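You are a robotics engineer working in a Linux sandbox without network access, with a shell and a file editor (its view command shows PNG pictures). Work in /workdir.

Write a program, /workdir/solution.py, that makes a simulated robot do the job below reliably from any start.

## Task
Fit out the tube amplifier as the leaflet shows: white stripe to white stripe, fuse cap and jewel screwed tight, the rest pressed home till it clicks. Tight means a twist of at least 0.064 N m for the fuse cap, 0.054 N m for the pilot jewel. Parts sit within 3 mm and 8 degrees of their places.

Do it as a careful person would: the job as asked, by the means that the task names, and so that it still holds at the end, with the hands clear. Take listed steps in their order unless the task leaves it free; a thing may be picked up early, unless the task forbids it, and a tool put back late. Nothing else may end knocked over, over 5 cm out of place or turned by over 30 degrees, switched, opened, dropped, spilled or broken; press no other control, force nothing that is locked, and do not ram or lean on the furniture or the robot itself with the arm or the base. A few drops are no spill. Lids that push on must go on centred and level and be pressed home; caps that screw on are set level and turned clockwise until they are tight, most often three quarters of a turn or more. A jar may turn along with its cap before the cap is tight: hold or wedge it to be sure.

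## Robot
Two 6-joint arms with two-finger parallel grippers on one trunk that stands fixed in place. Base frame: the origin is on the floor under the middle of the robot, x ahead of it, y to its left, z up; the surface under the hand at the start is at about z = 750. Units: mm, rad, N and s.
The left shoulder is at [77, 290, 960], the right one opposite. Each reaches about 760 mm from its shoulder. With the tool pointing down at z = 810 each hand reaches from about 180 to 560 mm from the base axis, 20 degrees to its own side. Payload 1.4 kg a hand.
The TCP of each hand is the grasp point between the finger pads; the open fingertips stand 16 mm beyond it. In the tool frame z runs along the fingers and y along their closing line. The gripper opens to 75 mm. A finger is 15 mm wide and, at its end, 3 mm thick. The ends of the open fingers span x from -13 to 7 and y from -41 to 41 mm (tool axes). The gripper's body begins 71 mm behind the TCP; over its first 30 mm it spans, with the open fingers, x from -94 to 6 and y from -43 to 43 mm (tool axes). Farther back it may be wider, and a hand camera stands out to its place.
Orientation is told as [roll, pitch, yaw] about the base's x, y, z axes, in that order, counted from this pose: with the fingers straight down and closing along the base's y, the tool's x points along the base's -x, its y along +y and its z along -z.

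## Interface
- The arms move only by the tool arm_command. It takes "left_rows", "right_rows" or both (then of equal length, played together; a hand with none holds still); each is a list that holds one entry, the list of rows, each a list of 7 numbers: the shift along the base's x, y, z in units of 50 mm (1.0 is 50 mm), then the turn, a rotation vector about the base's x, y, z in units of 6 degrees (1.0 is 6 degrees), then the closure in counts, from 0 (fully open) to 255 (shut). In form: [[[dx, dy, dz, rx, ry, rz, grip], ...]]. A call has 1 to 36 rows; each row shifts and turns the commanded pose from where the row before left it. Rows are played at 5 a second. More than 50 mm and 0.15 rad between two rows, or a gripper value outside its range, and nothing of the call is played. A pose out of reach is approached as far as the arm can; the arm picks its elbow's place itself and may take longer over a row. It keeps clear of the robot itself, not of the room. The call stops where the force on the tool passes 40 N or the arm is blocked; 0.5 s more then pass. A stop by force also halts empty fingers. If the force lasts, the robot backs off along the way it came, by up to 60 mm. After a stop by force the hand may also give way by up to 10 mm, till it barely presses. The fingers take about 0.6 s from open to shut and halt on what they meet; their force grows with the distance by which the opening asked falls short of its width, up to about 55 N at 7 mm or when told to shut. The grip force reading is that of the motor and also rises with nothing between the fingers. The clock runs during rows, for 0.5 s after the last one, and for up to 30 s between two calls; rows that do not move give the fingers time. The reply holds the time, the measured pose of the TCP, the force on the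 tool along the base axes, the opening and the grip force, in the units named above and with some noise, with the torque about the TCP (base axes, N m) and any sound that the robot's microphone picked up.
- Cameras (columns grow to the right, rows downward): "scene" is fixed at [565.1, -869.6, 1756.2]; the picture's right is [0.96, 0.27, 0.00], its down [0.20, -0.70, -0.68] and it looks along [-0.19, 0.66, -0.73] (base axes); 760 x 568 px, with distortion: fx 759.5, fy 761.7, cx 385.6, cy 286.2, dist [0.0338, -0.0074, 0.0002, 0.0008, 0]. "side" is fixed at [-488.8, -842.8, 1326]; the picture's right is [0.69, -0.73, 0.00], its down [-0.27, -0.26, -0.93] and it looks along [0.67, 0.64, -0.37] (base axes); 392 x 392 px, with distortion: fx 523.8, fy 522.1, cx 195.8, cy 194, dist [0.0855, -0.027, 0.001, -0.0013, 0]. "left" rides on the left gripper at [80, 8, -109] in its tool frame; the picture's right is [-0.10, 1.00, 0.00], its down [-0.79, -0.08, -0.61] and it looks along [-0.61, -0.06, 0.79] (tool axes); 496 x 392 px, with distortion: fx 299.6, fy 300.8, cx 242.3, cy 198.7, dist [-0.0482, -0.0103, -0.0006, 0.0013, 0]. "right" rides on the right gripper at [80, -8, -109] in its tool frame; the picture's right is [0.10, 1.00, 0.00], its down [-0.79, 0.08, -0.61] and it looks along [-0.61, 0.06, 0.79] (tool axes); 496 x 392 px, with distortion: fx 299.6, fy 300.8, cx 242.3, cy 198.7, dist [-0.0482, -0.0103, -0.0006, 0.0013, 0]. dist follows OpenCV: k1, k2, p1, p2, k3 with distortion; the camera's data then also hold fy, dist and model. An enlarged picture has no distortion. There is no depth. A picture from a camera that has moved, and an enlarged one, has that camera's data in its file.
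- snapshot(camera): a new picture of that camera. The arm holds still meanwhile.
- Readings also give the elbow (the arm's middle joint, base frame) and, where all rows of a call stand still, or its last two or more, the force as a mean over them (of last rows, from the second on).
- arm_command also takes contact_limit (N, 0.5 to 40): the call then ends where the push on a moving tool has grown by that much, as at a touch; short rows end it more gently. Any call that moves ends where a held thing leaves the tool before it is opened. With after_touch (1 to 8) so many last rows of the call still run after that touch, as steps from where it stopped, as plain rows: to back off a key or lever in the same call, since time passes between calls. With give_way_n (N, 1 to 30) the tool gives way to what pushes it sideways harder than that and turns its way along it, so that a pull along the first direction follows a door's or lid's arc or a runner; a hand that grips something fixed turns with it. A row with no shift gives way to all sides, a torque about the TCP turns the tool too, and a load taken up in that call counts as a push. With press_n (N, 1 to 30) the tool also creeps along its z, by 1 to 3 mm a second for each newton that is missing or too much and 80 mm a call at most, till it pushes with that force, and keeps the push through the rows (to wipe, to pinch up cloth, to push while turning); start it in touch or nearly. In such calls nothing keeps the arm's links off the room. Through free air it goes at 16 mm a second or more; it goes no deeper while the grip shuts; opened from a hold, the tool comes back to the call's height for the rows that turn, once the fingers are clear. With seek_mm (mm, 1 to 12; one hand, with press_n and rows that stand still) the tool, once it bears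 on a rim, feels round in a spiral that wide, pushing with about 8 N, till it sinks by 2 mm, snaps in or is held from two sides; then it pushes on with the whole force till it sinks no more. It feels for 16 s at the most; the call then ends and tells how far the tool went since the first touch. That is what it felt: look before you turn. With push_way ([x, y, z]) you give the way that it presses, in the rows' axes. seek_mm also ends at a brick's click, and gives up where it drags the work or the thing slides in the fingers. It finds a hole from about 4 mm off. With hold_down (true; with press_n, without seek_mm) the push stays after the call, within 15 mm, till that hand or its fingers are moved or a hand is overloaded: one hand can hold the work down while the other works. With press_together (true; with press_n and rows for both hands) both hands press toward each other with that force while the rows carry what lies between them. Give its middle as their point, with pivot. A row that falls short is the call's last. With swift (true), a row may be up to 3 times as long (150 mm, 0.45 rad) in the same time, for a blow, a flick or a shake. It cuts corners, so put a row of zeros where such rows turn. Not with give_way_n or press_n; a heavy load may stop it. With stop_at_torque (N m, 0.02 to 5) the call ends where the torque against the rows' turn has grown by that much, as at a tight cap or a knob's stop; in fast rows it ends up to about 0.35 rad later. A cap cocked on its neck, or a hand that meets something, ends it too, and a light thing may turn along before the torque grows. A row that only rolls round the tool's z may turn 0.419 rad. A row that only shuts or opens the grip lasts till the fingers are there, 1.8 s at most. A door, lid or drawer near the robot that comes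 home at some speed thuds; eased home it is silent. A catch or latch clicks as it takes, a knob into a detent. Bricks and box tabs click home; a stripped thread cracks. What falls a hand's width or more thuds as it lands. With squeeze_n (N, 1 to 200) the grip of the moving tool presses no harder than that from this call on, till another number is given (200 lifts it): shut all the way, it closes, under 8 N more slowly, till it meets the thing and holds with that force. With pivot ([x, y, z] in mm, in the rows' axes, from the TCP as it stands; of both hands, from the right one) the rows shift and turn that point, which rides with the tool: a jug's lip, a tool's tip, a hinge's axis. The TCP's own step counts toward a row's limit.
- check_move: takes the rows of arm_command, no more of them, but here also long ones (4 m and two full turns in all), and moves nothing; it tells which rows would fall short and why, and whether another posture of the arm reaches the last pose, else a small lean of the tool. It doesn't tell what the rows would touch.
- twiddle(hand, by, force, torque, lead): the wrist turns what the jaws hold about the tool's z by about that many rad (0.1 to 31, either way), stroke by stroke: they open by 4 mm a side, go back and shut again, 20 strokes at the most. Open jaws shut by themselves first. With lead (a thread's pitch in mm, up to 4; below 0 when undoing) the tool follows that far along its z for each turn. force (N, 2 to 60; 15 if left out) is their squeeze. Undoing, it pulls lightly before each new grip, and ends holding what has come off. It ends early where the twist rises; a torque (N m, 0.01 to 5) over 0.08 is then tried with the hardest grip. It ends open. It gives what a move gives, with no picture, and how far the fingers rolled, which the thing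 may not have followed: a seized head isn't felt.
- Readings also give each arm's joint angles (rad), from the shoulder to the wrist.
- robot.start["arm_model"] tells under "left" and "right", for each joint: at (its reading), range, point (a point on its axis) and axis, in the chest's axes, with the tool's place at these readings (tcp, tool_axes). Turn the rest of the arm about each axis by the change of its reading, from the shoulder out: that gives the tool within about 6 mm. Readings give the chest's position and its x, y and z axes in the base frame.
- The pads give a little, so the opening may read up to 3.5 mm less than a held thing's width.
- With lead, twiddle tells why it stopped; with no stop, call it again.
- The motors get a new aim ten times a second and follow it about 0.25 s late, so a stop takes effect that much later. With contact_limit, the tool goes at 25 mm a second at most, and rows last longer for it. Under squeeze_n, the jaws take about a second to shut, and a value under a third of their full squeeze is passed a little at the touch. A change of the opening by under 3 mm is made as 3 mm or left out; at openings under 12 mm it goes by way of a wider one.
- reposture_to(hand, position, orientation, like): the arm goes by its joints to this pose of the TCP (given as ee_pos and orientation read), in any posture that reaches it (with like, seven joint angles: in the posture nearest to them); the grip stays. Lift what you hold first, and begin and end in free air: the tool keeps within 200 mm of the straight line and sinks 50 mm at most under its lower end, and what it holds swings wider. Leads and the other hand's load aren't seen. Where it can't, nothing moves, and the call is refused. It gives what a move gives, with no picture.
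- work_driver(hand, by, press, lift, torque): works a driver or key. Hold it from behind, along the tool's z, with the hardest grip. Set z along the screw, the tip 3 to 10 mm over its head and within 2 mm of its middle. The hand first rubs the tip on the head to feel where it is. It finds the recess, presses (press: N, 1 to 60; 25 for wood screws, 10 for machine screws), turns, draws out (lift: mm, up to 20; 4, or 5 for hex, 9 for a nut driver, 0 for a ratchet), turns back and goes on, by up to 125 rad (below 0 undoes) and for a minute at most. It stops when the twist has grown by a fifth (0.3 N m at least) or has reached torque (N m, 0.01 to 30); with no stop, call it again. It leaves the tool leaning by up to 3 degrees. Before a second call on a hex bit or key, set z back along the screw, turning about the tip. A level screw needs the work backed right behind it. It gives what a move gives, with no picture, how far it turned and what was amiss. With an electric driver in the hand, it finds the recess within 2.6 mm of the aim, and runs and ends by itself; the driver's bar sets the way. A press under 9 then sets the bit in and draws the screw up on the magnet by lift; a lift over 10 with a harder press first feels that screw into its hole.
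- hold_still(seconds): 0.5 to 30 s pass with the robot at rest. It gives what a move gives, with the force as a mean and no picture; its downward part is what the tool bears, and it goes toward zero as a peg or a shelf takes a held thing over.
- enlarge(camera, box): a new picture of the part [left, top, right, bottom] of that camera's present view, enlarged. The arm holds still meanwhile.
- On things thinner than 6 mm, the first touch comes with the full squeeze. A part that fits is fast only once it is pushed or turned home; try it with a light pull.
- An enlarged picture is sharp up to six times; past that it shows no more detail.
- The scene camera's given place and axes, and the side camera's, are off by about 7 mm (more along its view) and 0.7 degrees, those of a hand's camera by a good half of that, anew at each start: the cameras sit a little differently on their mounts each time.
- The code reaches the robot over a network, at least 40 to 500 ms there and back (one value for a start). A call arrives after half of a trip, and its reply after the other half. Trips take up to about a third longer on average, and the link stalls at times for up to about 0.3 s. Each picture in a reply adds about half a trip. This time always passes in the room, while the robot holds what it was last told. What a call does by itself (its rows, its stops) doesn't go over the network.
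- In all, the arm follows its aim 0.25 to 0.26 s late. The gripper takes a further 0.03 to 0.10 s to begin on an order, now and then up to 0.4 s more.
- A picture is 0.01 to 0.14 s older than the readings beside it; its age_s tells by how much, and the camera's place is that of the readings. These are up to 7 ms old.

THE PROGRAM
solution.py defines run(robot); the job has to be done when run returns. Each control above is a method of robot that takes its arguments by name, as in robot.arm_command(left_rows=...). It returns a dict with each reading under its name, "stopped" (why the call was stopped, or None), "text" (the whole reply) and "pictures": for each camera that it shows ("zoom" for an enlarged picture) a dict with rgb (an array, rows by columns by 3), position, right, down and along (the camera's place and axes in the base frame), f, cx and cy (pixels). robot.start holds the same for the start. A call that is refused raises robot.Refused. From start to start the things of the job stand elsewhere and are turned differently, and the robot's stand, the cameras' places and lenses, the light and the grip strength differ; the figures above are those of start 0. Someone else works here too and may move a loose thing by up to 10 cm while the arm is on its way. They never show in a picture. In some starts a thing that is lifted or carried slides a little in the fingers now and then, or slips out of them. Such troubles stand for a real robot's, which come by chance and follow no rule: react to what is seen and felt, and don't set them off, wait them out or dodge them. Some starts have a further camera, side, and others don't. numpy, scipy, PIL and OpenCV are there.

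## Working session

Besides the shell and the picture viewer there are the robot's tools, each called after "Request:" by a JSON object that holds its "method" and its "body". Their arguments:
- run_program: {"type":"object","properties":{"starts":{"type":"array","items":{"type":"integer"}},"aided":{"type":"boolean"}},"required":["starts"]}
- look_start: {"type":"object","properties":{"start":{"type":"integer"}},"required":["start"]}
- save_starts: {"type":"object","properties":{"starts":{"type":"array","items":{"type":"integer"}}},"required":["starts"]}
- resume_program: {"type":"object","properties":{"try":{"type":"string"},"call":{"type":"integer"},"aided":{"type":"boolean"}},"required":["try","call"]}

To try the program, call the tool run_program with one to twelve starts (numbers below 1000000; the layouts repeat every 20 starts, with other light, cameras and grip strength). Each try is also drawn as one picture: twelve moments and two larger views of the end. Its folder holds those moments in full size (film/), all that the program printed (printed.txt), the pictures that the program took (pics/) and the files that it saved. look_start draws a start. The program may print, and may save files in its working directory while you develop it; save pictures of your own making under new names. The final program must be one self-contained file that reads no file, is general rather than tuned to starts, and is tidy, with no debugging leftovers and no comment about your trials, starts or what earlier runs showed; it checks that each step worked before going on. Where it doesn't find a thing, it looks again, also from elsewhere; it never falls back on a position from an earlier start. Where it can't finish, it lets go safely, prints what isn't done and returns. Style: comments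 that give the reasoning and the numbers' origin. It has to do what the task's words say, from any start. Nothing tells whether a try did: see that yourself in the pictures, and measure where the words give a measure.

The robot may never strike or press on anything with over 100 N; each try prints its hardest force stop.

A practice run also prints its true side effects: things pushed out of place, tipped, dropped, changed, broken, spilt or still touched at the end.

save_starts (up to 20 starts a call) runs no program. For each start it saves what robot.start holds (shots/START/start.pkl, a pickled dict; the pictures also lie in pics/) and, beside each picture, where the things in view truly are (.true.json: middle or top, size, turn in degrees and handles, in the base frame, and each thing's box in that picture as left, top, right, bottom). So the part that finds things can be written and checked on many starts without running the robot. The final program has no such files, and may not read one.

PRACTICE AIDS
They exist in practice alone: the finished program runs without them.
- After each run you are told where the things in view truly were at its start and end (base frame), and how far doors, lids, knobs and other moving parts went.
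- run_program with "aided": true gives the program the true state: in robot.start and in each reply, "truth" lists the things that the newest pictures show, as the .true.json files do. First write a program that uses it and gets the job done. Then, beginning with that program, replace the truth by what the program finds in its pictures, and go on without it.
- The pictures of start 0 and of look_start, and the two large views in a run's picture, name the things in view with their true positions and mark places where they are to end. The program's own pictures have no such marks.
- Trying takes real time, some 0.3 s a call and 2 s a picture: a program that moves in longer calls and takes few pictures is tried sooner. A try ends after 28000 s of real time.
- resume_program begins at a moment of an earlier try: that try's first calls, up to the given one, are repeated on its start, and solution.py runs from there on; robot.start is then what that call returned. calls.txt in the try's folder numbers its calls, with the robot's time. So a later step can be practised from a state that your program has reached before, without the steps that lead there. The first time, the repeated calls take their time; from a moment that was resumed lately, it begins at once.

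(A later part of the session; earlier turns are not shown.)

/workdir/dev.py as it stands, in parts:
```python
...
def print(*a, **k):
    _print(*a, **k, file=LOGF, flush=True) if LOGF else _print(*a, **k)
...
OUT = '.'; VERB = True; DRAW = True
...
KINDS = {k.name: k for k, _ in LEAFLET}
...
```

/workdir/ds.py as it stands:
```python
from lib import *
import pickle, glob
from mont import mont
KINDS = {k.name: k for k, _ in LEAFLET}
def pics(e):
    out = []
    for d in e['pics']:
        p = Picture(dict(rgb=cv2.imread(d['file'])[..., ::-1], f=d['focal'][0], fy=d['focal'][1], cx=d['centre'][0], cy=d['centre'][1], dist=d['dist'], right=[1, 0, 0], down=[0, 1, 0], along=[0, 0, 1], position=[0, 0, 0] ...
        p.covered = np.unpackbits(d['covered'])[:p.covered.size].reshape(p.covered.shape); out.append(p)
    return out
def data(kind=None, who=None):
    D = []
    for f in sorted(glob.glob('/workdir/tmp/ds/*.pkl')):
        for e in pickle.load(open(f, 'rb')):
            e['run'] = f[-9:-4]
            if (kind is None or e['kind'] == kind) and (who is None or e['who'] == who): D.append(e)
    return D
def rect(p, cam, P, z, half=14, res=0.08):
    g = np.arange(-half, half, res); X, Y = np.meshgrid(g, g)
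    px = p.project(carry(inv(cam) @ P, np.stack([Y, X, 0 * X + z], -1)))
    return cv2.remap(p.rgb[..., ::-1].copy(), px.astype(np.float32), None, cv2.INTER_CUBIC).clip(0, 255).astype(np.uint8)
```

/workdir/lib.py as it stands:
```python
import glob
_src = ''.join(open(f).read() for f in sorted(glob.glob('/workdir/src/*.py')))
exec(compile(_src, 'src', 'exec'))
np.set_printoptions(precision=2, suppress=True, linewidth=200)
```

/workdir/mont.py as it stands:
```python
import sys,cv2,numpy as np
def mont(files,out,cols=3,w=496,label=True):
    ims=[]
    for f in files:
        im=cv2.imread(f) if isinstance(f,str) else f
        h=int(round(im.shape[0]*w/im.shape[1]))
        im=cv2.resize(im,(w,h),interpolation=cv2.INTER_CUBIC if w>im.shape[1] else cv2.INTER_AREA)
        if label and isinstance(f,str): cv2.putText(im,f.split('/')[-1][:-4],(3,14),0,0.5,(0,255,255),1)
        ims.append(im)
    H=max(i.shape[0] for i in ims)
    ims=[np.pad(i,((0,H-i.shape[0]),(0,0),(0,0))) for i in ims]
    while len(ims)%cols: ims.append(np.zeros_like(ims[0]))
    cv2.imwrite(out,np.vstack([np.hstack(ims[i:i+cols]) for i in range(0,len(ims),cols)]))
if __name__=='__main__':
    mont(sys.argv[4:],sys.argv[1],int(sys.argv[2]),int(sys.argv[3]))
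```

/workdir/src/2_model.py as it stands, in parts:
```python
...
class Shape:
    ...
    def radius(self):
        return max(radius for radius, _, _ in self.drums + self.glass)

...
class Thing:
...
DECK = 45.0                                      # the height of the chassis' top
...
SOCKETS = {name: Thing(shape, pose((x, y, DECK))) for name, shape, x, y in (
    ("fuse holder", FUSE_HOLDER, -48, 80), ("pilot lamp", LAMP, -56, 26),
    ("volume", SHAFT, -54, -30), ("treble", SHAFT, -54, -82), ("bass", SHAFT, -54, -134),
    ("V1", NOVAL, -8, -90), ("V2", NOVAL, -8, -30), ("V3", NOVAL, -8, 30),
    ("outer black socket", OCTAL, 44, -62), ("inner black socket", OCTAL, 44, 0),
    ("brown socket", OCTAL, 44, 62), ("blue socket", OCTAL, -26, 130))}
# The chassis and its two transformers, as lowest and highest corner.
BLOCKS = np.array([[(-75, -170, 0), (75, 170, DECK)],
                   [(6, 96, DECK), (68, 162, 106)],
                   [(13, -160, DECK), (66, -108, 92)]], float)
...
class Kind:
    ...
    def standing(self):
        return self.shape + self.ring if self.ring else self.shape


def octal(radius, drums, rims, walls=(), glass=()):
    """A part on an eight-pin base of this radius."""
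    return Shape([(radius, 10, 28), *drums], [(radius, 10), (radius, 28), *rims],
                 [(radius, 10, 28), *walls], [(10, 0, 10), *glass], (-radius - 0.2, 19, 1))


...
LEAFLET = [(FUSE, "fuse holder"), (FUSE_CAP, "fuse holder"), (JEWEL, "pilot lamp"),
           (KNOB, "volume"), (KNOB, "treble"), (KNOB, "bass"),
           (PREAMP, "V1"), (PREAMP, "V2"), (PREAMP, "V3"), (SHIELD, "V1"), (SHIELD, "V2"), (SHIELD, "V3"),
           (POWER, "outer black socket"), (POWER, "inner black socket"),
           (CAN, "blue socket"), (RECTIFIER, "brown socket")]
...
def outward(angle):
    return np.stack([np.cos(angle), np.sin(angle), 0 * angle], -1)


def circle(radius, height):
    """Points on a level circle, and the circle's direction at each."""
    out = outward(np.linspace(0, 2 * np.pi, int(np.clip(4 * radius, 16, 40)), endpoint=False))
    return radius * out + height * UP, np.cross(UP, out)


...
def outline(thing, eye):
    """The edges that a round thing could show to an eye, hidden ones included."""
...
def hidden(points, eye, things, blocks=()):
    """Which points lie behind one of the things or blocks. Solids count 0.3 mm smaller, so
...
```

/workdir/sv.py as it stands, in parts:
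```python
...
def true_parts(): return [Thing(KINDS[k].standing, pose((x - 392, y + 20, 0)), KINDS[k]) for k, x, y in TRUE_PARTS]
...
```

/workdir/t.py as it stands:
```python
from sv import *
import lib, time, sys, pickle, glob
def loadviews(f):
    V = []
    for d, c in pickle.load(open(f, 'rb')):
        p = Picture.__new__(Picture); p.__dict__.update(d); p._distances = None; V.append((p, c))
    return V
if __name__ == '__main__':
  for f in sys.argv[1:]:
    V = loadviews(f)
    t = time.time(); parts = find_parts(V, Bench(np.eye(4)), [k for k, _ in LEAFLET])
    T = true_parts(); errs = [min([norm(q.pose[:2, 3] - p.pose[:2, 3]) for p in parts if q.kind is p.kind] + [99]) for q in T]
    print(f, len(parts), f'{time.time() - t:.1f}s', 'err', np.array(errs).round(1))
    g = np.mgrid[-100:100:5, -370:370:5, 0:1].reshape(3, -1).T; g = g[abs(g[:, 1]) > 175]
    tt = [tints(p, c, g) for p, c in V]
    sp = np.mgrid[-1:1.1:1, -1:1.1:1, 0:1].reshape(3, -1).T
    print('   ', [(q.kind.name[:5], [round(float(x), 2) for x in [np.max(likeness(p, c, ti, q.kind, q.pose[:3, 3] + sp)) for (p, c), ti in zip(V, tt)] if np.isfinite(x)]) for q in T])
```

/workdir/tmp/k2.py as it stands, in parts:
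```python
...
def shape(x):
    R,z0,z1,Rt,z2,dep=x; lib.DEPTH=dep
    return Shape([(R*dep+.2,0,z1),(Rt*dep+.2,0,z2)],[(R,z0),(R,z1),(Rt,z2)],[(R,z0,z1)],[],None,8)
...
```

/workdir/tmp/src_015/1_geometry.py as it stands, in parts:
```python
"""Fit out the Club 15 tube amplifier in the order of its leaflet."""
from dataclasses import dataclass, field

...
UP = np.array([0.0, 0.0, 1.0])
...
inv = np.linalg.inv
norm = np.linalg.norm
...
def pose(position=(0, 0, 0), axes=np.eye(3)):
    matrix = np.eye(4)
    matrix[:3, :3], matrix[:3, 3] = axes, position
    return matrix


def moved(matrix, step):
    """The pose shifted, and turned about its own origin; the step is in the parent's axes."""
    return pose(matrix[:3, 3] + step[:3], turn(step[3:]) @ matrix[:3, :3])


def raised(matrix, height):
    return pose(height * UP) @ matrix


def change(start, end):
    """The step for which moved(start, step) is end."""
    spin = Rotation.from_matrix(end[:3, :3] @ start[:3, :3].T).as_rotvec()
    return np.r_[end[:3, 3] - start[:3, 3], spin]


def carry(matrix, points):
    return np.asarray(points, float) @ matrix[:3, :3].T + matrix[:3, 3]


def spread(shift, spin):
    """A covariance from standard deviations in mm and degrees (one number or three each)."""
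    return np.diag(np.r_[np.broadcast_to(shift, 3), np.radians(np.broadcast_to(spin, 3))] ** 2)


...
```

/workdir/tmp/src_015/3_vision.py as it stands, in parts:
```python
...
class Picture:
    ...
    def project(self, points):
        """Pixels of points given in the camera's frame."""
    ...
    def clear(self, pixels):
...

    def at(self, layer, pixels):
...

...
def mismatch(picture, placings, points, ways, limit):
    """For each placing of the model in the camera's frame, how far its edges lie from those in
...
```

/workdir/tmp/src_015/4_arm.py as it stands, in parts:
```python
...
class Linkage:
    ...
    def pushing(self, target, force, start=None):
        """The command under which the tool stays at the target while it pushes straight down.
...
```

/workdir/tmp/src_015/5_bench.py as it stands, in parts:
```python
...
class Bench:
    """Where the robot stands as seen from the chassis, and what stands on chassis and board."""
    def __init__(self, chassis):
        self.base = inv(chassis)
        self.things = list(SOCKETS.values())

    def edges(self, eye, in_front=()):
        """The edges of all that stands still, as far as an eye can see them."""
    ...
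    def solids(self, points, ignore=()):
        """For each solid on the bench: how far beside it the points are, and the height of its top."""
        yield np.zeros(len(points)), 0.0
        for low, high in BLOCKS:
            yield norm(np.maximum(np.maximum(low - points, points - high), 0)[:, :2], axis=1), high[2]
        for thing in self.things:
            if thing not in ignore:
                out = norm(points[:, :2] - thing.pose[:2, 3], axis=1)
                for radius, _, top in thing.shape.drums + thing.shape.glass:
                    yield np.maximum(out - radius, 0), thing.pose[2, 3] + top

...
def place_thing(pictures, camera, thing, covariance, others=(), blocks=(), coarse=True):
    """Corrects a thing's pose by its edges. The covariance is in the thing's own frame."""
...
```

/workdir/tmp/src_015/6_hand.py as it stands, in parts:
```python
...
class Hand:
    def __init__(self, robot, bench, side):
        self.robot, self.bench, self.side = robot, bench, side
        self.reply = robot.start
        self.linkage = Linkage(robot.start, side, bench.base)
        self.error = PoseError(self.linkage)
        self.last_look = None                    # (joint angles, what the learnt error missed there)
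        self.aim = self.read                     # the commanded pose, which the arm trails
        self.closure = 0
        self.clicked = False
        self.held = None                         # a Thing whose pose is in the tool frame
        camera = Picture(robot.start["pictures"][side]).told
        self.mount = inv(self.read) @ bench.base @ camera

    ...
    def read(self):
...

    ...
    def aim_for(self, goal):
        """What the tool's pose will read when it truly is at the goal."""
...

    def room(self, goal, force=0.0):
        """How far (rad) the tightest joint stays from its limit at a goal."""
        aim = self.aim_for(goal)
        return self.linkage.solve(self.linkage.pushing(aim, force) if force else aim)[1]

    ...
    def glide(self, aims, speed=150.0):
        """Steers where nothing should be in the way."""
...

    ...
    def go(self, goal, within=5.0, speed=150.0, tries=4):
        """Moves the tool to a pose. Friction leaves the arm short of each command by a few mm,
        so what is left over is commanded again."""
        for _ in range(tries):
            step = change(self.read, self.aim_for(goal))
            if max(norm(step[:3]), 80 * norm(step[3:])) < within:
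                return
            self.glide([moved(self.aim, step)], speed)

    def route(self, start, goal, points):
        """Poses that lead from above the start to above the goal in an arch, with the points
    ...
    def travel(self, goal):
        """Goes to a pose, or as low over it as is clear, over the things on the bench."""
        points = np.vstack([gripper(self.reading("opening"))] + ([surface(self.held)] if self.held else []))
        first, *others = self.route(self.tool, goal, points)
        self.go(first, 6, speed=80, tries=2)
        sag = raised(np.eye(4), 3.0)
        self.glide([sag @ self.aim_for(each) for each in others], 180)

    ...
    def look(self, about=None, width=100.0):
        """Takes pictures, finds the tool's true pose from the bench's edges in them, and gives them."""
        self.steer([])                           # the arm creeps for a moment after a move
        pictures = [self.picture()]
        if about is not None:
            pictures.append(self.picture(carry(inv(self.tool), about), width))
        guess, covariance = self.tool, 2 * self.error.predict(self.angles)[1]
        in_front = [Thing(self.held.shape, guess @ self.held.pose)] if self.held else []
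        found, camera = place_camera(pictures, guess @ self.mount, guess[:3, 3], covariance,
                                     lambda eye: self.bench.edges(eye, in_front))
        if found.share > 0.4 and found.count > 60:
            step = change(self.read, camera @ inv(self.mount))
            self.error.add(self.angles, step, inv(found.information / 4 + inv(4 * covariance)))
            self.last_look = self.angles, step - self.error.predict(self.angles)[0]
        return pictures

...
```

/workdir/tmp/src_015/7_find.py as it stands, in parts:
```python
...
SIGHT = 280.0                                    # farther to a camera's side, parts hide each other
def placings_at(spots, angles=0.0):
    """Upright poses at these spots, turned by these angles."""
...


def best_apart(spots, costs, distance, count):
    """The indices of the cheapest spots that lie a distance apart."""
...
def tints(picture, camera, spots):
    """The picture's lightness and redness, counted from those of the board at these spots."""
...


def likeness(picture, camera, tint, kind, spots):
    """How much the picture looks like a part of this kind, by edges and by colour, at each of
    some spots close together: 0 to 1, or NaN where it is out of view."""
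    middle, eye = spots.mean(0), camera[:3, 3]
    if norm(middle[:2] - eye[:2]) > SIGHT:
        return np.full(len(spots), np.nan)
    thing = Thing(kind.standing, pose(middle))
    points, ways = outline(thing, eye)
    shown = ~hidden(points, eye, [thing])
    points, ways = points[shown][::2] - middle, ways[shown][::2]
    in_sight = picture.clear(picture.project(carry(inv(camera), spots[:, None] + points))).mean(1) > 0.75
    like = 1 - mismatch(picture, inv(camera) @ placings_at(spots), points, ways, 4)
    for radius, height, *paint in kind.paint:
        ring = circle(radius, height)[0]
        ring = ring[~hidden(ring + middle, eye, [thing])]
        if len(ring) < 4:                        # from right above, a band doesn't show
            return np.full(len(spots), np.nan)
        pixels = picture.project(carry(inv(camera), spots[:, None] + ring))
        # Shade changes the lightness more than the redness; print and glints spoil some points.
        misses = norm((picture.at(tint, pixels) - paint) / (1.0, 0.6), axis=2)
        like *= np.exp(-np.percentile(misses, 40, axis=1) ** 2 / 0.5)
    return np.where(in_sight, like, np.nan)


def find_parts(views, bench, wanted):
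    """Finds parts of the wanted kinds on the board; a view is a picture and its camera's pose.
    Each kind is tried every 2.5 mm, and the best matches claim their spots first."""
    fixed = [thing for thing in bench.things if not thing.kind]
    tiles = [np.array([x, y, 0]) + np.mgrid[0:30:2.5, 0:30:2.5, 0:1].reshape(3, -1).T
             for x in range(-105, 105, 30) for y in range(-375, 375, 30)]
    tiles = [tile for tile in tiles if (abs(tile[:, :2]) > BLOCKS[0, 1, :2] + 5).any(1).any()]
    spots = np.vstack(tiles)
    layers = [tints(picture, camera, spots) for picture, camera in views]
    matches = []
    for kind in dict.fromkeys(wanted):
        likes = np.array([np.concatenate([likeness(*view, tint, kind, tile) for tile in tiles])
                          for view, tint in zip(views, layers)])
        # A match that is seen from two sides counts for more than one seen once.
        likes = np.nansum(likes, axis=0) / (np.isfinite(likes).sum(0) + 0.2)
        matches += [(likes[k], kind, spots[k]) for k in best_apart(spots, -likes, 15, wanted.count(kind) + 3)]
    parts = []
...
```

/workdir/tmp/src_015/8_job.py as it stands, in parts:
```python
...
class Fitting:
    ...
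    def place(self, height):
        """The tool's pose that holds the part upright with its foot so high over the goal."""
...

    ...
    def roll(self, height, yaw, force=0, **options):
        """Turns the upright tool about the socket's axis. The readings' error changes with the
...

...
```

```bash
cd /workdir && python3 - <<'E'
def sub(p, pairs):
    s=open(p).read()
    for a,b in pairs:
        assert s.count(a)==1,(p,a,s.count(a)); s=s.replace(a,b)
    open(p,'w').write(s)
sub('src/1_geometry.py',[('from dataclasses import dataclass, field','from dataclasses import dataclass, field, replace')])
sub('src/2_model.py',[
('''# The chassis and its two transformers, as lowest and highest corner.
BLOCKS = np.array([[(-75, -170, 0), (75, 170, DECK)],
''','''TABLE = -10.0                                    # chassis and parts stand on a board 10 mm thick
# The board, the chassis and its two transformers, as lowest and highest corner.
BLOCKS = np.array([[(-104, -374, TABLE), (104, 374, 0)],
                   [(-75, -170, 0), (75, 170, DECK)],
'''),
])
sub('src/5_bench.py',[
('yield np.zeros(len(points)), 0.0','yield np.zeros(len(points)), TABLE'),
])
sub('src/6_hand.py',[
('''        self.closure = 0
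''','''        self.trail = np.zeros(6)                 # by how much it does so in free air, on average
        self.closure = 0
'''),
('''    def room(self, goal, force=0.0):''','''    def command_for(self, goal, force=0.0):
        """The command under which the tool stands at the goal and pushes down with a force."""
        return moved(self.linkage.pushing(self.aim_for(goal), force, self.angles), self.trail)

    def room(self, goal, force=0.0):'''),
('''            self.glide([moved(self.aim, step)], speed)
''','''            self.glide([moved(self.aim, step)], speed)
            self.trail += 0.4 * (change(self.read, self.aim) - self.trail)
'''),
('''        sag = raised(np.eye(4), 3.0)
        self.glide([sag @ self.aim_for(each) for each in others], 180)''','''        self.glide([raised(self.aim_for(each), 3) for each in others], 180)      # the arm sags by 3 mm'''),
('''        if found.share > 0.4 and found.count > 60:''','''        if found.share > 0.55 and found.count > 100:                 # clutter alone confirms up to half'''),
])
E
sed -n '/^def tints/,$p' src/7_find.py > /dev/null; python3 - <<'E'
p='/workdir/src/7_find.py'; s=open(p).read()
s=s[:s.index('def likeness')]+'''def likeness(picture, camera, tint, kind, spots):
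    """How much the picture looks like a part of this kind, by edges and by colour, at each of
    some spots close together: 0 to 1, and 0 where a good deal of it would be out of view."""
    middle, eye = spots.mean(0), camera[:3, 3]
    if norm(middle[:2] - eye[:2]) > SIGHT:
        return np.zeros(len(spots))
    thing = Thing(kind.from_afar, pose(middle))
    points, ways = outline(thing, eye)
    shown = ~hidden(points, eye, [thing])
    points, ways = points[shown][::3] - middle, ways[shown][::3]
    placed = spots[:, None] + points
    in_sight = picture.clear(picture.project(carry(inv(camera), placed)))
    in_sight &= ~hidden(placed.reshape(-1, 3), eye, [], BLOCKS).reshape(in_sight.shape)
    like = (1 - mismatch(picture, inv(camera) @ placings_at(spots), points, ways, 4)) * (in_sight.mean(1) > 0.7)
    for radius, height, *paint in kind.paint:
        ring = circle(radius, height)[0]
        ring = ring[~hidden(ring + middle, eye, [thing])]
        if len(ring) < 4:                        # from right above, a band doesn't show
            return np.zeros(len(spots))
        pixels = picture.project(carry(inv(camera), spots[:, None] + ring))
        # Shade changes the lightness more than the redness; print and glints spoil some points.
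        misses = norm((picture.at(tint, pixels) - paint) / (1.0, 0.6), axis=2)
        like *= np.exp(-np.percentile(misses, 40, axis=1) ** 2 / 0.5)
    return like


def tiles_around(margin):
    """Spots 2.5 mm apart where a part could stand, in squares of 30 mm: on the board beside
    the chassis, and on the table within a margin round the board."""
    square = np.mgrid[0:30:2.5, 0:30:2.5, 0:1].reshape(3, -1).T
    for x in range(-105 - margin, 105 + margin, 30):
        for y in range(-375 - margin, 375 + margin, 30):
            tile = square + (x, y, 0)
            on_board, by_chassis = ((abs(tile[:, :2]) < high[:2] + 2).all(1) for _, high in BLOCKS[:2])
            if not by_chassis.all():
                yield (tile + np.outer(~on_board, TABLE * UP))[~by_chassis]


def find_parts(views, bench, wanted, margin):
    """Finds parts of the wanted kinds; a view is a picture and its camera's pose. Each kind is
    tried at each spot, and the best matches claim their spots first."""
    fixed = [thing for thing in bench.things if not thing.kind]
    tiles = list(tiles_around(margin))
    spots = np.vstack(tiles)
    layers = [tints(picture, camera, np.vstack(list(tiles_around(0)))) for picture, camera in views]
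    matches = []
    for kind in dict.fromkeys(wanted):
        likes = np.sort([np.concatenate([likeness(*view, tint, kind, tile) for tile in tiles])
                         for view, tint in zip(views, layers)], axis=0)
        likes = 0.65 * likes[-1] + 0.35 * likes[-2]                  # other views may be blocked
        for spot in bench.mistaken.get(kind, []):
            likes[norm(spots - spot, axis=1) < 6] = 0
        matches += [(likes[k], kind, spots[k]) for k in best_apart(spots, -likes, 15, wanted.count(kind) + 4)]
    parts = []
    for like, kind, spot in sorted(matches, key=lambda match: -match[0]):
        part = Thing(kind.from_afar, pose(spot), kind)
        free = all(norm(spot[:2] - other.pose[:2, 3]) > kind.shape.radius + other.shape.radius - 5
                   for other in parts + fixed)
        needed = sum(other.kind is kind for other in parts) < wanted.count(kind)
        if like > 0.2 and free and needed and confirm(views, part, parts + fixed):
            parts.append(part)
    for part in parts:                           # once more, now that it is known what hides what
        confirm(views, part, [other for other in parts + fixed if other is not part])
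    return parts


def confirm(views, part, others):
    """Fits a part's edges in each view and puts it at the mean place. False if none fits."""
    fits = [place_thing([picture], camera, part, spread((3, 3, 0.1), 0.05), others, BLOCKS)
            for picture, camera in views if norm(part.pose[:2, 3] - camera[:2, 3]) < SIGHT]
    fits = [(found.count * found.share ** 4, seen[:2, 3]) for found, seen in fits
            if found.share > 0.55 and found.count > 40]
    if fits:
        weights, spots = zip(*fits)
        part.pose[:2, 3] = np.average(spots, 0, weights)
    return bool(fits)
'''
open(p,'w').write(s)
p='/workdir/src/2_model.py'; s=open(p).read()
s=s.replace('''        return self.shape + self.ring if self.ring else self.shape
''','''        return self.shape + self.ring if self.ring else self.shape

    @property
    def from_afar(self):
        """Flutes don't show at a distance; the rims then look round, at their mean radius."""
        scale = 0.955 if self.shape.flutes else 1
        return replace(self.standing, flutes=0, rims=[(scale * radius, z) for radius, z in self.standing.rims])
''')
open(p,'w').write(s)
p='/workdir/src/5_bench.py'; s=open(p).read()
s=s.replace('''        self.things = list(SOCKETS.values())
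''','''        self.things = list(SOCKETS.values())
        self.mistaken = {}                       # for each kind, spots where a close look found none
''')
open(p,'w').write(s)
E
cat > tmp/f.py <<'E'
import sys; sys.path.insert(0,'/workdir')
from t import *
G=find_parts.__globals__; c0=G['confirm']; OUT=[]
def confirm(views,part,others):
    fr=sys._getframe(1).f_locals; T=[q for q in true_parts() if q.kind is part.kind]
    r=c0(views,part,others); e=min(norm(q.pose[:2,3]-part.pose[:2,3]) for q in T)
    if part not in fr['parts']:
        if e>3 or not r: print('   ',part.kind.name,part.pose[:3,3].round(),'TRUE' if e<3 else 'false','like',round(fr['like'],2),r)
        elif fr['like']<.42: OUT.append(f"{part.kind.name[:5]} {fr['like']:.2f}")
    if not OUT or OUT[0][0]!='f': 
        F=[(l,k,s) for l,k,s in fr['matches'] if min(norm(q.pose[:2,3]-s[:2]) for q in true_parts())>20]; l,k,s=max(F,key=lambda m:m[0]); OUT.insert(0,f'false max {l:.2f} {k.name} {s}')
    return r
G['confirm']=confirm
for f in sys.argv[2:]:
    OUT.clear(); t=time.time(); n=len(find_parts(loadviews(f),Bench(np.eye(4)),[k for k,_ in LEAFLET],int(sys.argv[1]))); print(f[5:],n,f'{time.time()-t:.0f}s',OUT)
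E
export OMP_NUM_THREADS=1; (python3 tmp/f.py 0 runs/015_start4[0-5]/views37.pkl > tmp/o1 &  python3 tmp/f.py 0 runs/015_start4[7-9]/views{37,53}.pkl runs/015_start5?/views37.pkl > tmp/o2 2>&1; wait); cat tmp/o1 tmp/o2; ls runs/015_start48/*.pkl
```

```text
    knob [  19. -275.    0.] false like 0.47 True
    power tube [ 82. 242.   0.] false like 0.31 False
015_start40/views37.pkl 16 14s ['false max 0.47 knob [  22.5 -275.     0. ]', 'fuse  0.42', 'filte 0.40', 'shiel 0.35', 'power 0.25']
    fuse cap [  78. -315.    0.] false like 0.36 False
015_start41/views37.pkl 16 15s ['false max 0.36 fuse cap [  77.5 -315.     0. ]', 'jewel 0.42', 'recti 0.39', 'filte 0.37', 'fuse  0.35', 'power 0.28']
    power tube [ 88. 242.   0.] false like 0.29 False
    power tube [ 42. 185.   0.] false like 0.27 False
015_start42/views37.pkl 16 14s ['false max 0.41 knob [ 102.5 -347.5    0. ]', 'recti 0.41', 'fuse  0.40', 'power 0.27']
    knob [  20. -275.    0.] false like 0.46 True
015_start43/views37.pkl 16 14s ['false max 0.46 knob [  22.5 -275.     0. ]', 'fuse  0.40', 'shiel 0.32', 'power 0.28']
015_start44/views37.pkl 15 14s ['false max 0.39 fuse cap [  12.5 -320.     0. ]', 'fuse  0.39', 'shiel 0.37', 'power 0.36']
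    fuse cap [ 75. 248.   0.] false like 0.43 False
    power tube [ 75. 245.   0.] false like 0.35 False
    power tube [ 90. 242.   0.] false like 0.28 False
    power tube [ 48. 188.   0.] false like 0.27 False
015_start45/views37.pkl 16 15s ['false max 0.43 fuse cap [ 75.  247.5   0. ]', 'fuse  0.39', 'shiel 0.33', 'power 0.26']
    fuse cap [  78. -315.    0.] false like 0.37 False
015_start47/views37.pkl 16 15s ['false max 0.39 knob [ 102.5 -270.     0. ]', 'recti 0.40', 'fuse  0.37', 'power 0.32', 'shiel 0.32']
    fuse cap [  78. -315.    0.] false like 0.38 False
015_start48/views37.pkl 15 14s ['false max 0.38 fuse cap [  77.5 -315.     0. ]', 'recti 0.39', 'fuse  0.37', 'shiel 0.32', 'power 0.32']
    knob [ 102. -345.    0.] false like 0.48 False
    knob [  20. -274.    0.] false like 0.46 True
    fuse cap [  78. -315.    0.] false like 0.41 False
    power tube [ 88. 242.   0.] false like 0.27 False
015_start49/views37.pkl 16 14s ['false max 0.48 knob [ 102.5 -345.     0. ]', 'filte 0.40', 'fuse  0.38', 'power 0.24']
015_start47/views53.pkl 16 27s ['false max 0.43 knob [  22.5 -275.     0. ]']
015_start49/views53.pkl 16 29s ['false max 0.42 fuse cap [-92.5 -80.    0. ]', 'power 0.41']
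    knob [104. 298.   0.] false like 0.44 True
    fuse cap [  78. -315.    0.] false like 0.43 False
015_start50/views37.pkl 16 14s ['false max 0.44 knob [102.5 297.5   0. ]', 'filte 0.42', 'fuse  0.39', 'shiel 0.38', 'power 0.30']
    knob [102. 300.   0.] false like 0.51 False
    fuse cap [ 78. 305.   0.] false like 0.45 False
    power tube [ 42. 188.   0.] false like 0.44 False
    power tube [ -5. 185.   0.] false like 0.43 False
    knob [ 95. 268.   0.] false like 0.42 False
    power tube [ 85. 242.   0.] false like 0.4 False
    power tube [ 10. 185.   0.] false like 0.4 False
    power tube [ 25. 182.   0.] false like 0.33 False
015_start51/views37.pkl 14 14s ['false max 0.51 knob [102.5 300.    0. ]', 'recti 0.39']
runs/015_start48/log.pkl
runs/015_start48/views37.pkl
```

```bash
cd /workdir && python3 - <<'E'
p='/workdir/src/7_find.py'; s=open(p).read()
a=s.index('def likeness'); b=s.index('def tiles_around'); c=s.index('def find_parts'); d=s.index('def confirm')
s=s[:a]+'''def likeness(picture, camera, tint, kind, spots, others):
    """How much the picture looks like a part of this kind, by edges and by colour, at each of
    some spots close together: 0 to 1, or NaN where a good deal of it would be out of sight."""
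    middle, eye = spots.mean(0), camera[:3, 3]
    unseen = np.full(len(spots), np.nan)
    if norm(middle[:2] - eye[:2]) > SIGHT:
        return unseen
    thing = Thing(kind.from_afar, pose(middle))
    points, ways = outline(thing, eye)
    shown = ~hidden(points, eye, [thing])
    points, ways = points[shown][::3] - middle, ways[shown][::3]
    in_sight = picture.clear(picture.project(carry(inv(camera), spots[:, None] + points)))
    in_sight &= ~hidden(points + middle, eye, others, BLOCKS)
    like = 1 - mismatch(picture, inv(camera) @ placings_at(spots), points, ways, 4)
    for radius, height, *paint in kind.paint:
        ring = circle(radius, height)[0]
        ring = ring[~hidden(ring + middle, eye, [thing, *others], BLOCKS)]
        if len(ring) < 4:                        # from right above, a band doesn't show
            return unseen
        pixels = picture.project(carry(inv(camera), spots[:, None] + ring))
        # Shade changes the lightness more than the redness; print and glints spoil some points.
        misses = norm((picture.at(tint, pixels) - paint) / (1.0, 0.6), axis=2)
        like *= np.exp(-np.percentile(misses, 40, axis=1) ** 2 / 0.5)
    return np.where(in_sight.mean(1) > 0.7, like, np.nan)


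'''+s[b:c]+'''def find_parts(views, bench, wanted, margin):
    """Finds parts of the wanted kinds; a view is a picture and its camera's pose. Each kind is
    tried at each spot. Then the best match claims its spot, and the others are judged anew with
    that part in the way, and so on."""
    fixed = [thing for thing in bench.things if not thing.kind]
    layers = [tints(*view, np.vstack(list(tiles_around(0)))) for view in views]

    def match(kind, spots, others):
        likes = np.array([likeness(*view, tint, kind, spots, others) for view, tint in zip(views, layers)])
        for spot in bench.mistaken.get(kind, []):
            likes[:, norm(spots - spot, axis=1) < 6] = 0
        return np.nansum(likes, axis=0) / (np.isfinite(likes).sum(0) + 0.2)      # two views count for more than one

    def free(part):
        return all(norm(part.pose[:2, 3] - other.pose[:2, 3]) > part.shape.radius + other.shape.radius - 5
                   for other in parts + fixed)

    tiles, candidates, parts = list(tiles_around(margin)), [], []
    spots = np.vstack(tiles)
    for kind in dict.fromkeys(wanted):
        likes = np.concatenate([match(kind, tile, []) for tile in tiles])
        candidates += [Thing(kind.from_afar, pose(spots[k]), kind)
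                       for k in best_apart(spots, -likes, 15, wanted.count(kind) + 4) if likes[k] > 0.15]
    near = np.mgrid[-1.6:2:0.8, -1.6:2:0.8, 0:1].reshape(3, -1).T
    while candidates:
        likes = [match(part.kind, part.pose[:3, 3] + near, parts).max() for part in candidates]
        best = candidates.pop(int(np.argmax(likes)))
        if max(likes) < 0.28:
            break
        if free(best) and confirm(views, best, parts + fixed):
            parts.append(best)
        candidates = [part for part in candidates
                      if sum(other.kind is part.kind for other in parts) < wanted.count(part.kind)]
    for part in parts:                           # once more, now that it is known what hides what
        confirm(views, part, [other for other in parts + fixed if other is not part])
    return parts


'''+s[d:]
open(p,'w').write(s)
E
cat > tmp/f.py <<'E'
import sys; sys.path.insert(0,'/workdir')
from t import *
G=find_parts.__globals__; c0=G['confirm']; OUT=[]; FM=[0,'']
def confirm(views,part,others):
    fr=sys._getframe(1).f_locals; T=[q for q in true_parts() if q.kind is part.kind]
    r=c0(views,part,others); e=min(norm(q.pose[:2,3]-part.pose[:2,3]) for q in T)
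    if part not in fr['parts']:
        like=max(fr['likes'])
        if e>3 or not r: OUT.append(f"<{part.kind.name} {part.pose[:3,3].round()} {'TRUE' if e<3 else 'false'} {like:.2f} {r}>")
        elif like<.5: OUT.append(f"{part.kind.name[:5]} {like:.2f}")
    return r
G['confirm']=confirm
for f in sys.argv[2:]:
    OUT.clear(); t=time.time(); P=find_parts(loadviews(f),Bench(np.eye(4)),[k for k,_ in LEAFLET],int(sys.argv[1]))
    miss=[(q.kind.name,q.pose[:2,3]) for q in true_parts() if not any(p.kind is q.kind and norm(p.pose[:2,3]-q.pose[:2,3])<3 for p in P)]
    print(f[5:],len(P),f'{time.time()-t:.0f}s',', '.join(OUT),'MISS' if miss else '',*miss)
E
export OMP_NUM_THREADS=1; (python3 tmp/f.py 0 runs/015_start4[0-5]/views37.pkl runs/015_start48/views37.pkl > tmp/o1 2>&1 &  python3 tmp/f.py 0 runs/015_start4[79]/views{37,53}.pkl runs/015_start5?/views37.pkl > tmp/o2 2>&1; wait); cat tmp/o1 tmp/o2
```

```text
015_start40/views37.pkl 16 12s filte 0.46, recti 0.42, power 0.38 
015_start41/views37.pkl 16 11s power 0.49, filte 0.39, recti 0.34, power 0.30 
015_start42/views37.pkl 16 10s recti 0.42, power 0.37, filte 0.36 
015_start43/views37.pkl 16 11s shiel 0.48, recti 0.38, power 0.35 
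015_start44/views37.pkl 16 11s power 0.49, filte 0.42, recti 0.40, power 0.35 
015_start45/views37.pkl 16 11s filte 0.48, shiel 0.48, power 0.43, recti 0.41 
015_start48/views37.pkl 16 11s power 0.46, recti 0.39 
015_start47/views37.pkl 16 12s shiel 0.50, filte 0.48, recti 0.40, power 0.36 
015_start49/views37.pkl 16 11s power 0.48, recti 0.42, filte 0.40, power 0.35 
015_start47/views53.pkl 16 22s shiel 0.45, filte 0.42, power 0.39, recti 0.39 
015_start49/views53.pkl 16 24s power 0.48, recti 0.38, filte 0.37, power 0.33 
015_start50/views37.pkl 16 12s recti 0.45, filte 0.43, power 0.41 
015_start51/views37.pkl 16 12s power 0.43, recti 0.34 
```

```bash
cd /workdir && cat > tmp/g.py <<'E'
import sys; sys.path.insert(0,'/workdir')
from t import *
import collections
R=collections.defaultdict(list); sp=np.vstack(list(tiles_around(0))); near=np.mgrid[-1.6:2:0.8,-1.6:2:0.8,0:1].reshape(3,-1).T
for f in glob.glob('runs/015_start*/views37.pkl')+glob.glob('runs/015_start4[79]/views53.pkl'):
    if '46' in f: continue
    V=loadviews(f); T=true_parts()
    for p,c in V:
        ti=tints(p,c,sp)
        for q in T:
            k=q.kind; oth=[o for o in T if o is not q]
            l=likeness(p,c,ti,k,q.pose[:3,3]+near,oth)
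            if not np.isfinite(l).any(): continue
            e=np.nanmax(likeness(p,c,ti,replace(k,paint=[]),q.pose[:3,3]+near,oth))
            r,h=k.paint[0][:2]; ring=circle(r,h)[0]+q.pose[:3,3]; ring=ring[~hidden(ring,c[:3,3],T,BLOCKS)]
            v=p.at(ti,p.project(carry(inv(c),ring)))
            R[k.name].append([np.nanmax(l),e,*np.median(v,0),*v.std(0)])
for k,v in R.items():
    v=np.array(v); print(k.ljust(12),len(v),'like',np.percentile(v[:,0],[5,50]),'edge',np.percentile(v[:,1],[5,50]),'light',np.percentile(v[:,2],[5,50,95]),'red',np.percentile(v[:,3],[5,50,95]),'sd',v[:,4:].mean(0),KINDS[k].paint[0])
E
python3 tmp/g.py
```

```text
fuse         30 like [0.51 0.67] edge [0.73 0.8 ] light [0.39 0.5  0.72] red [0.43 0.54 0.59] sd [0.19 0.07] (8, 12.7, 0.3, 0.6)
fuse cap     17 like [0.4  0.66] edge [0.69 0.75] light [-0.98 -0.79 -0.46] red [0.05 0.08 0.1 ] sd [0.11 0.02] (9.5, 21.3, -1.05, 0.1)
jewel        17 like [0.7  0.77] edge [0.72 0.82] light [-0.2  -0.17 -0.1 ] red [1.46 1.62 1.67] sd [0.26 0.3 ] (3, 19, -0.3, 1.6)
power tube   47 like [0.38 0.55] edge [0.68 0.77] light [-1.41 -1.03 -0.7 ] red [0.07 0.14 0.25] sd [0.62 0.11] (16, 19, -1.5, 0.25)
filter can   30 like [0.28 0.51] edge [0.66 0.77] light [0.04 0.16 0.32] red [-0.71 -0.63 -0.49] sd [0.17 0.31] (17.7, 45, -0.05, -1.0)
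rectifier    30 like [0.34 0.47] edge [0.73 0.79] light [-1.27 -1.06 -0.81] red [0.69 0.77 0.87] sd [0.52 0.31] (16, 19, -1.35, 1.05)
knob         51 like [0.72 0.77] edge [0.77 0.82] light [0.81 0.89 0.95] red [0.02 0.07 0.15] sd [0.09 0.01] (6, 17.8, 0.75, 0.1)
preamp tube  90 like [0.71 0.78] edge [0.77 0.85] light [0.36 0.45 0.55] red [0.45 0.53 0.58] sd [0.26 0.09] (14, 12.8, 0.3, 0.55)
shield       80 like [0.54 0.68] edge [0.66 0.78] light [0.41 0.52 0.66] red [0.05 0.09 0.13] sd [0.02 0.01] (10, 63.2, 0.4, 0.1)
```

```bash
cd /workdir && cat > sub.py <<'E'
def sub(p, pairs):
    s=open('/workdir/'+p).read()
    for a,b in pairs:
        assert s.count(a)==1,(p,a,s.count(a)); s=s.replace(a,b)
    open('/workdir/'+p,'w').write(s)
def between(p, a, b, new):
    s=open('/workdir/'+p).read(); assert s.count(a)==1,(p,a,s.count(a)); i=s.index(a); j=s.index(b,i+1) if b else len(s)
    open('/workdir/'+p,'w').write(s[:i]+new+s[j:])
E
python3 - <<'E'
from sub import *
sub('src/2_model.py',[('(8, 12.7, 0.3, 0.6)','(8, 12.7, 0.5, 0.55)'),('(9.5, 21.3, -1.05, 0.1)','(9.5, 21.3, -0.8, 0.1)'),('(3, 19, -0.3, 1.6)','(3, 19, -0.2, 1.6)'),
('(16, 19, -1.5, 0.25)','(16, 19, -1.1, 0.15)'),('(17.7, 45, -0.05, -1.0)','(17.7, 45, 0.15, -0.7)'),('(16, 19, -1.35, 1.05)','(16, 19, -1.1, 0.8)'),
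('(6, 17.8, 0.75, 0.1)','(6, 17.8, 0.9, 0.1)'),('(14, 12.8, 0.3, 0.55)','(14, 12.8, 0.45, 0.55)'),('(10, 63.2, 0.4, 0.1)','(10, 63.2, 0.5, 0.1)')])
E
export OMP_NUM_THREADS=1; (python3 tmp/f.py 0 runs/015_start4[0-5]/views37.pkl runs/015_start48/views37.pkl > tmp/o1 2>&1 &  python3 tmp/f.py 90 runs/015_start4[79]/views53.pkl runs/015_start50/views227.pkl > tmp/o2 2>&1; wait); cat tmp/o1 tmp/o2
```

```text
015_start40/views37.pkl 16 13s filte 0.49 
015_start41/views37.pkl 16 12s  
015_start42/views37.pkl 16 12s  
015_start43/views37.pkl 16 12s recti 0.49 
015_start44/views37.pkl 16 12s power 0.49, filte 0.49 
015_start45/views37.pkl 16 12s  
015_start48/views37.pkl 16 12s  
015_start47/views53.pkl 16 43s recti 0.49, shiel 0.47 
015_start49/views53.pkl 16 39s recti 0.49, power 0.48, power 0.47 
015_start50/views227.pkl 16 20s <jewel [-27. 188.   0.] false 0.49 True>, fuse 0.49, recti 0.47, <fuse cap [ 172. -238.  -10.] false 0.41 False>, <fuse cap [ 143. -188.  -10.] false 0.36 True> MISS ('fuse cap', array([-64., 215.])) ('jewel', array([-64., 277.]))
```

```bash
cd /workdir && sed -i 's/if max(likes) < 0.28:/if max(likes) < 0.33:/' src/7_find.py && cat > tmp/m.py <<'E'
import sys; sys.path.insert(0,'/workdir')
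from ds import *
def prof(picture,camera,thing,log):
    x,z,sign=thing.shape.mark; degrees=np.arange(-180,180)
    points=carry(thing.pose,x*outward(np.radians(degrees))+z*UP); pixels=picture.project(carry(inv(camera),points))
    layer=np.log(cv2.GaussianBlur(picture.rgb,(0,0),1.5)+8) if log else cv2.GaussianBlur(picture.tone,(0,0),1.5)
    tone=sign*picture.at(layer,pixels).min(1); shown=picture.clear(pixels)&~hidden(points,camera[:3,3],[thing])
    flank=int(np.degrees(3.8/abs(x))); c=tone-np.maximum(np.roll(tone,flank),np.roll(tone,-flank)); c*=shown&np.roll(shown,flank)&np.roll(shown,-flank)
    return c[abs(degrees)<10].max(),c[abs(degrees)>25].max()
for k in ('knob','power tube','filter can','rectifier'):
    D=data(k,'see_standing'); R={0:[],1:[],2:[]}; last=None; i=0
    for e in D:
        if e['share']<.45: continue
        i=0 if last is None or e['run']!=last['run'] or e['n']-last['n']>12 else i+1; last=e
        p=pics(e)[1]; t=Thing(KINDS[k].standing,pose(e['seen'][:3,3])); R[min(i,2)].append(prof(p,e['camera'],t,0)+prof(p,e['camera'],t,1))
    for i,v in R.items(): v=np.array(v); print(k,i,len(v),'sqrt',np.percentile(v[:,0],[0,50]),v[:,1].max().round(2),'log',np.percentile(v[:,2],[0,50]),v[:,3].max().round(2))
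E
python3 tmp/m.py
```

```text
knob 0 18 sqrt [3.51 7.12] 1.64 log [1.05 1.55] 0.38
knob 1 18 sqrt [1.99 2.45] 0.49 log [0.56 0.77] 0.13
knob 2 18 sqrt [1.02 1.89] 0.54 log [0.3  0.58] 0.17
power tube 0 11 sqrt [4.91 7.67] 1.56 log [0.99 1.71] 0.38
power tube 1 11 sqrt [5.22 7.99] 2.08 log [1.08 1.94] 0.47
power tube 2 11 sqrt [5.25 8.39] 1.85 log [1.12 1.9 ] 0.42
filter can 0 5 sqrt [7.93 8.64] 0.84 log [1.94 2.02] 0.22
filter can 1 5 sqrt [8.08 8.71] 1.04 log [2.01 2.08] 0.24
filter can 2 5 sqrt [8.52 8.76] 1.47 log [2.01 2.11] 0.34
rectifier 0 5 sqrt [6.18 6.93] 1.36 log [1.5  1.97] 0.45
rectifier 1 5 sqrt [6.71 7.15] 0.67 log [1.65 2.08] 0.27
rectifier 2 5 sqrt [6.98 7.16] 0.52 log [1.72 2.12] 0.23
```

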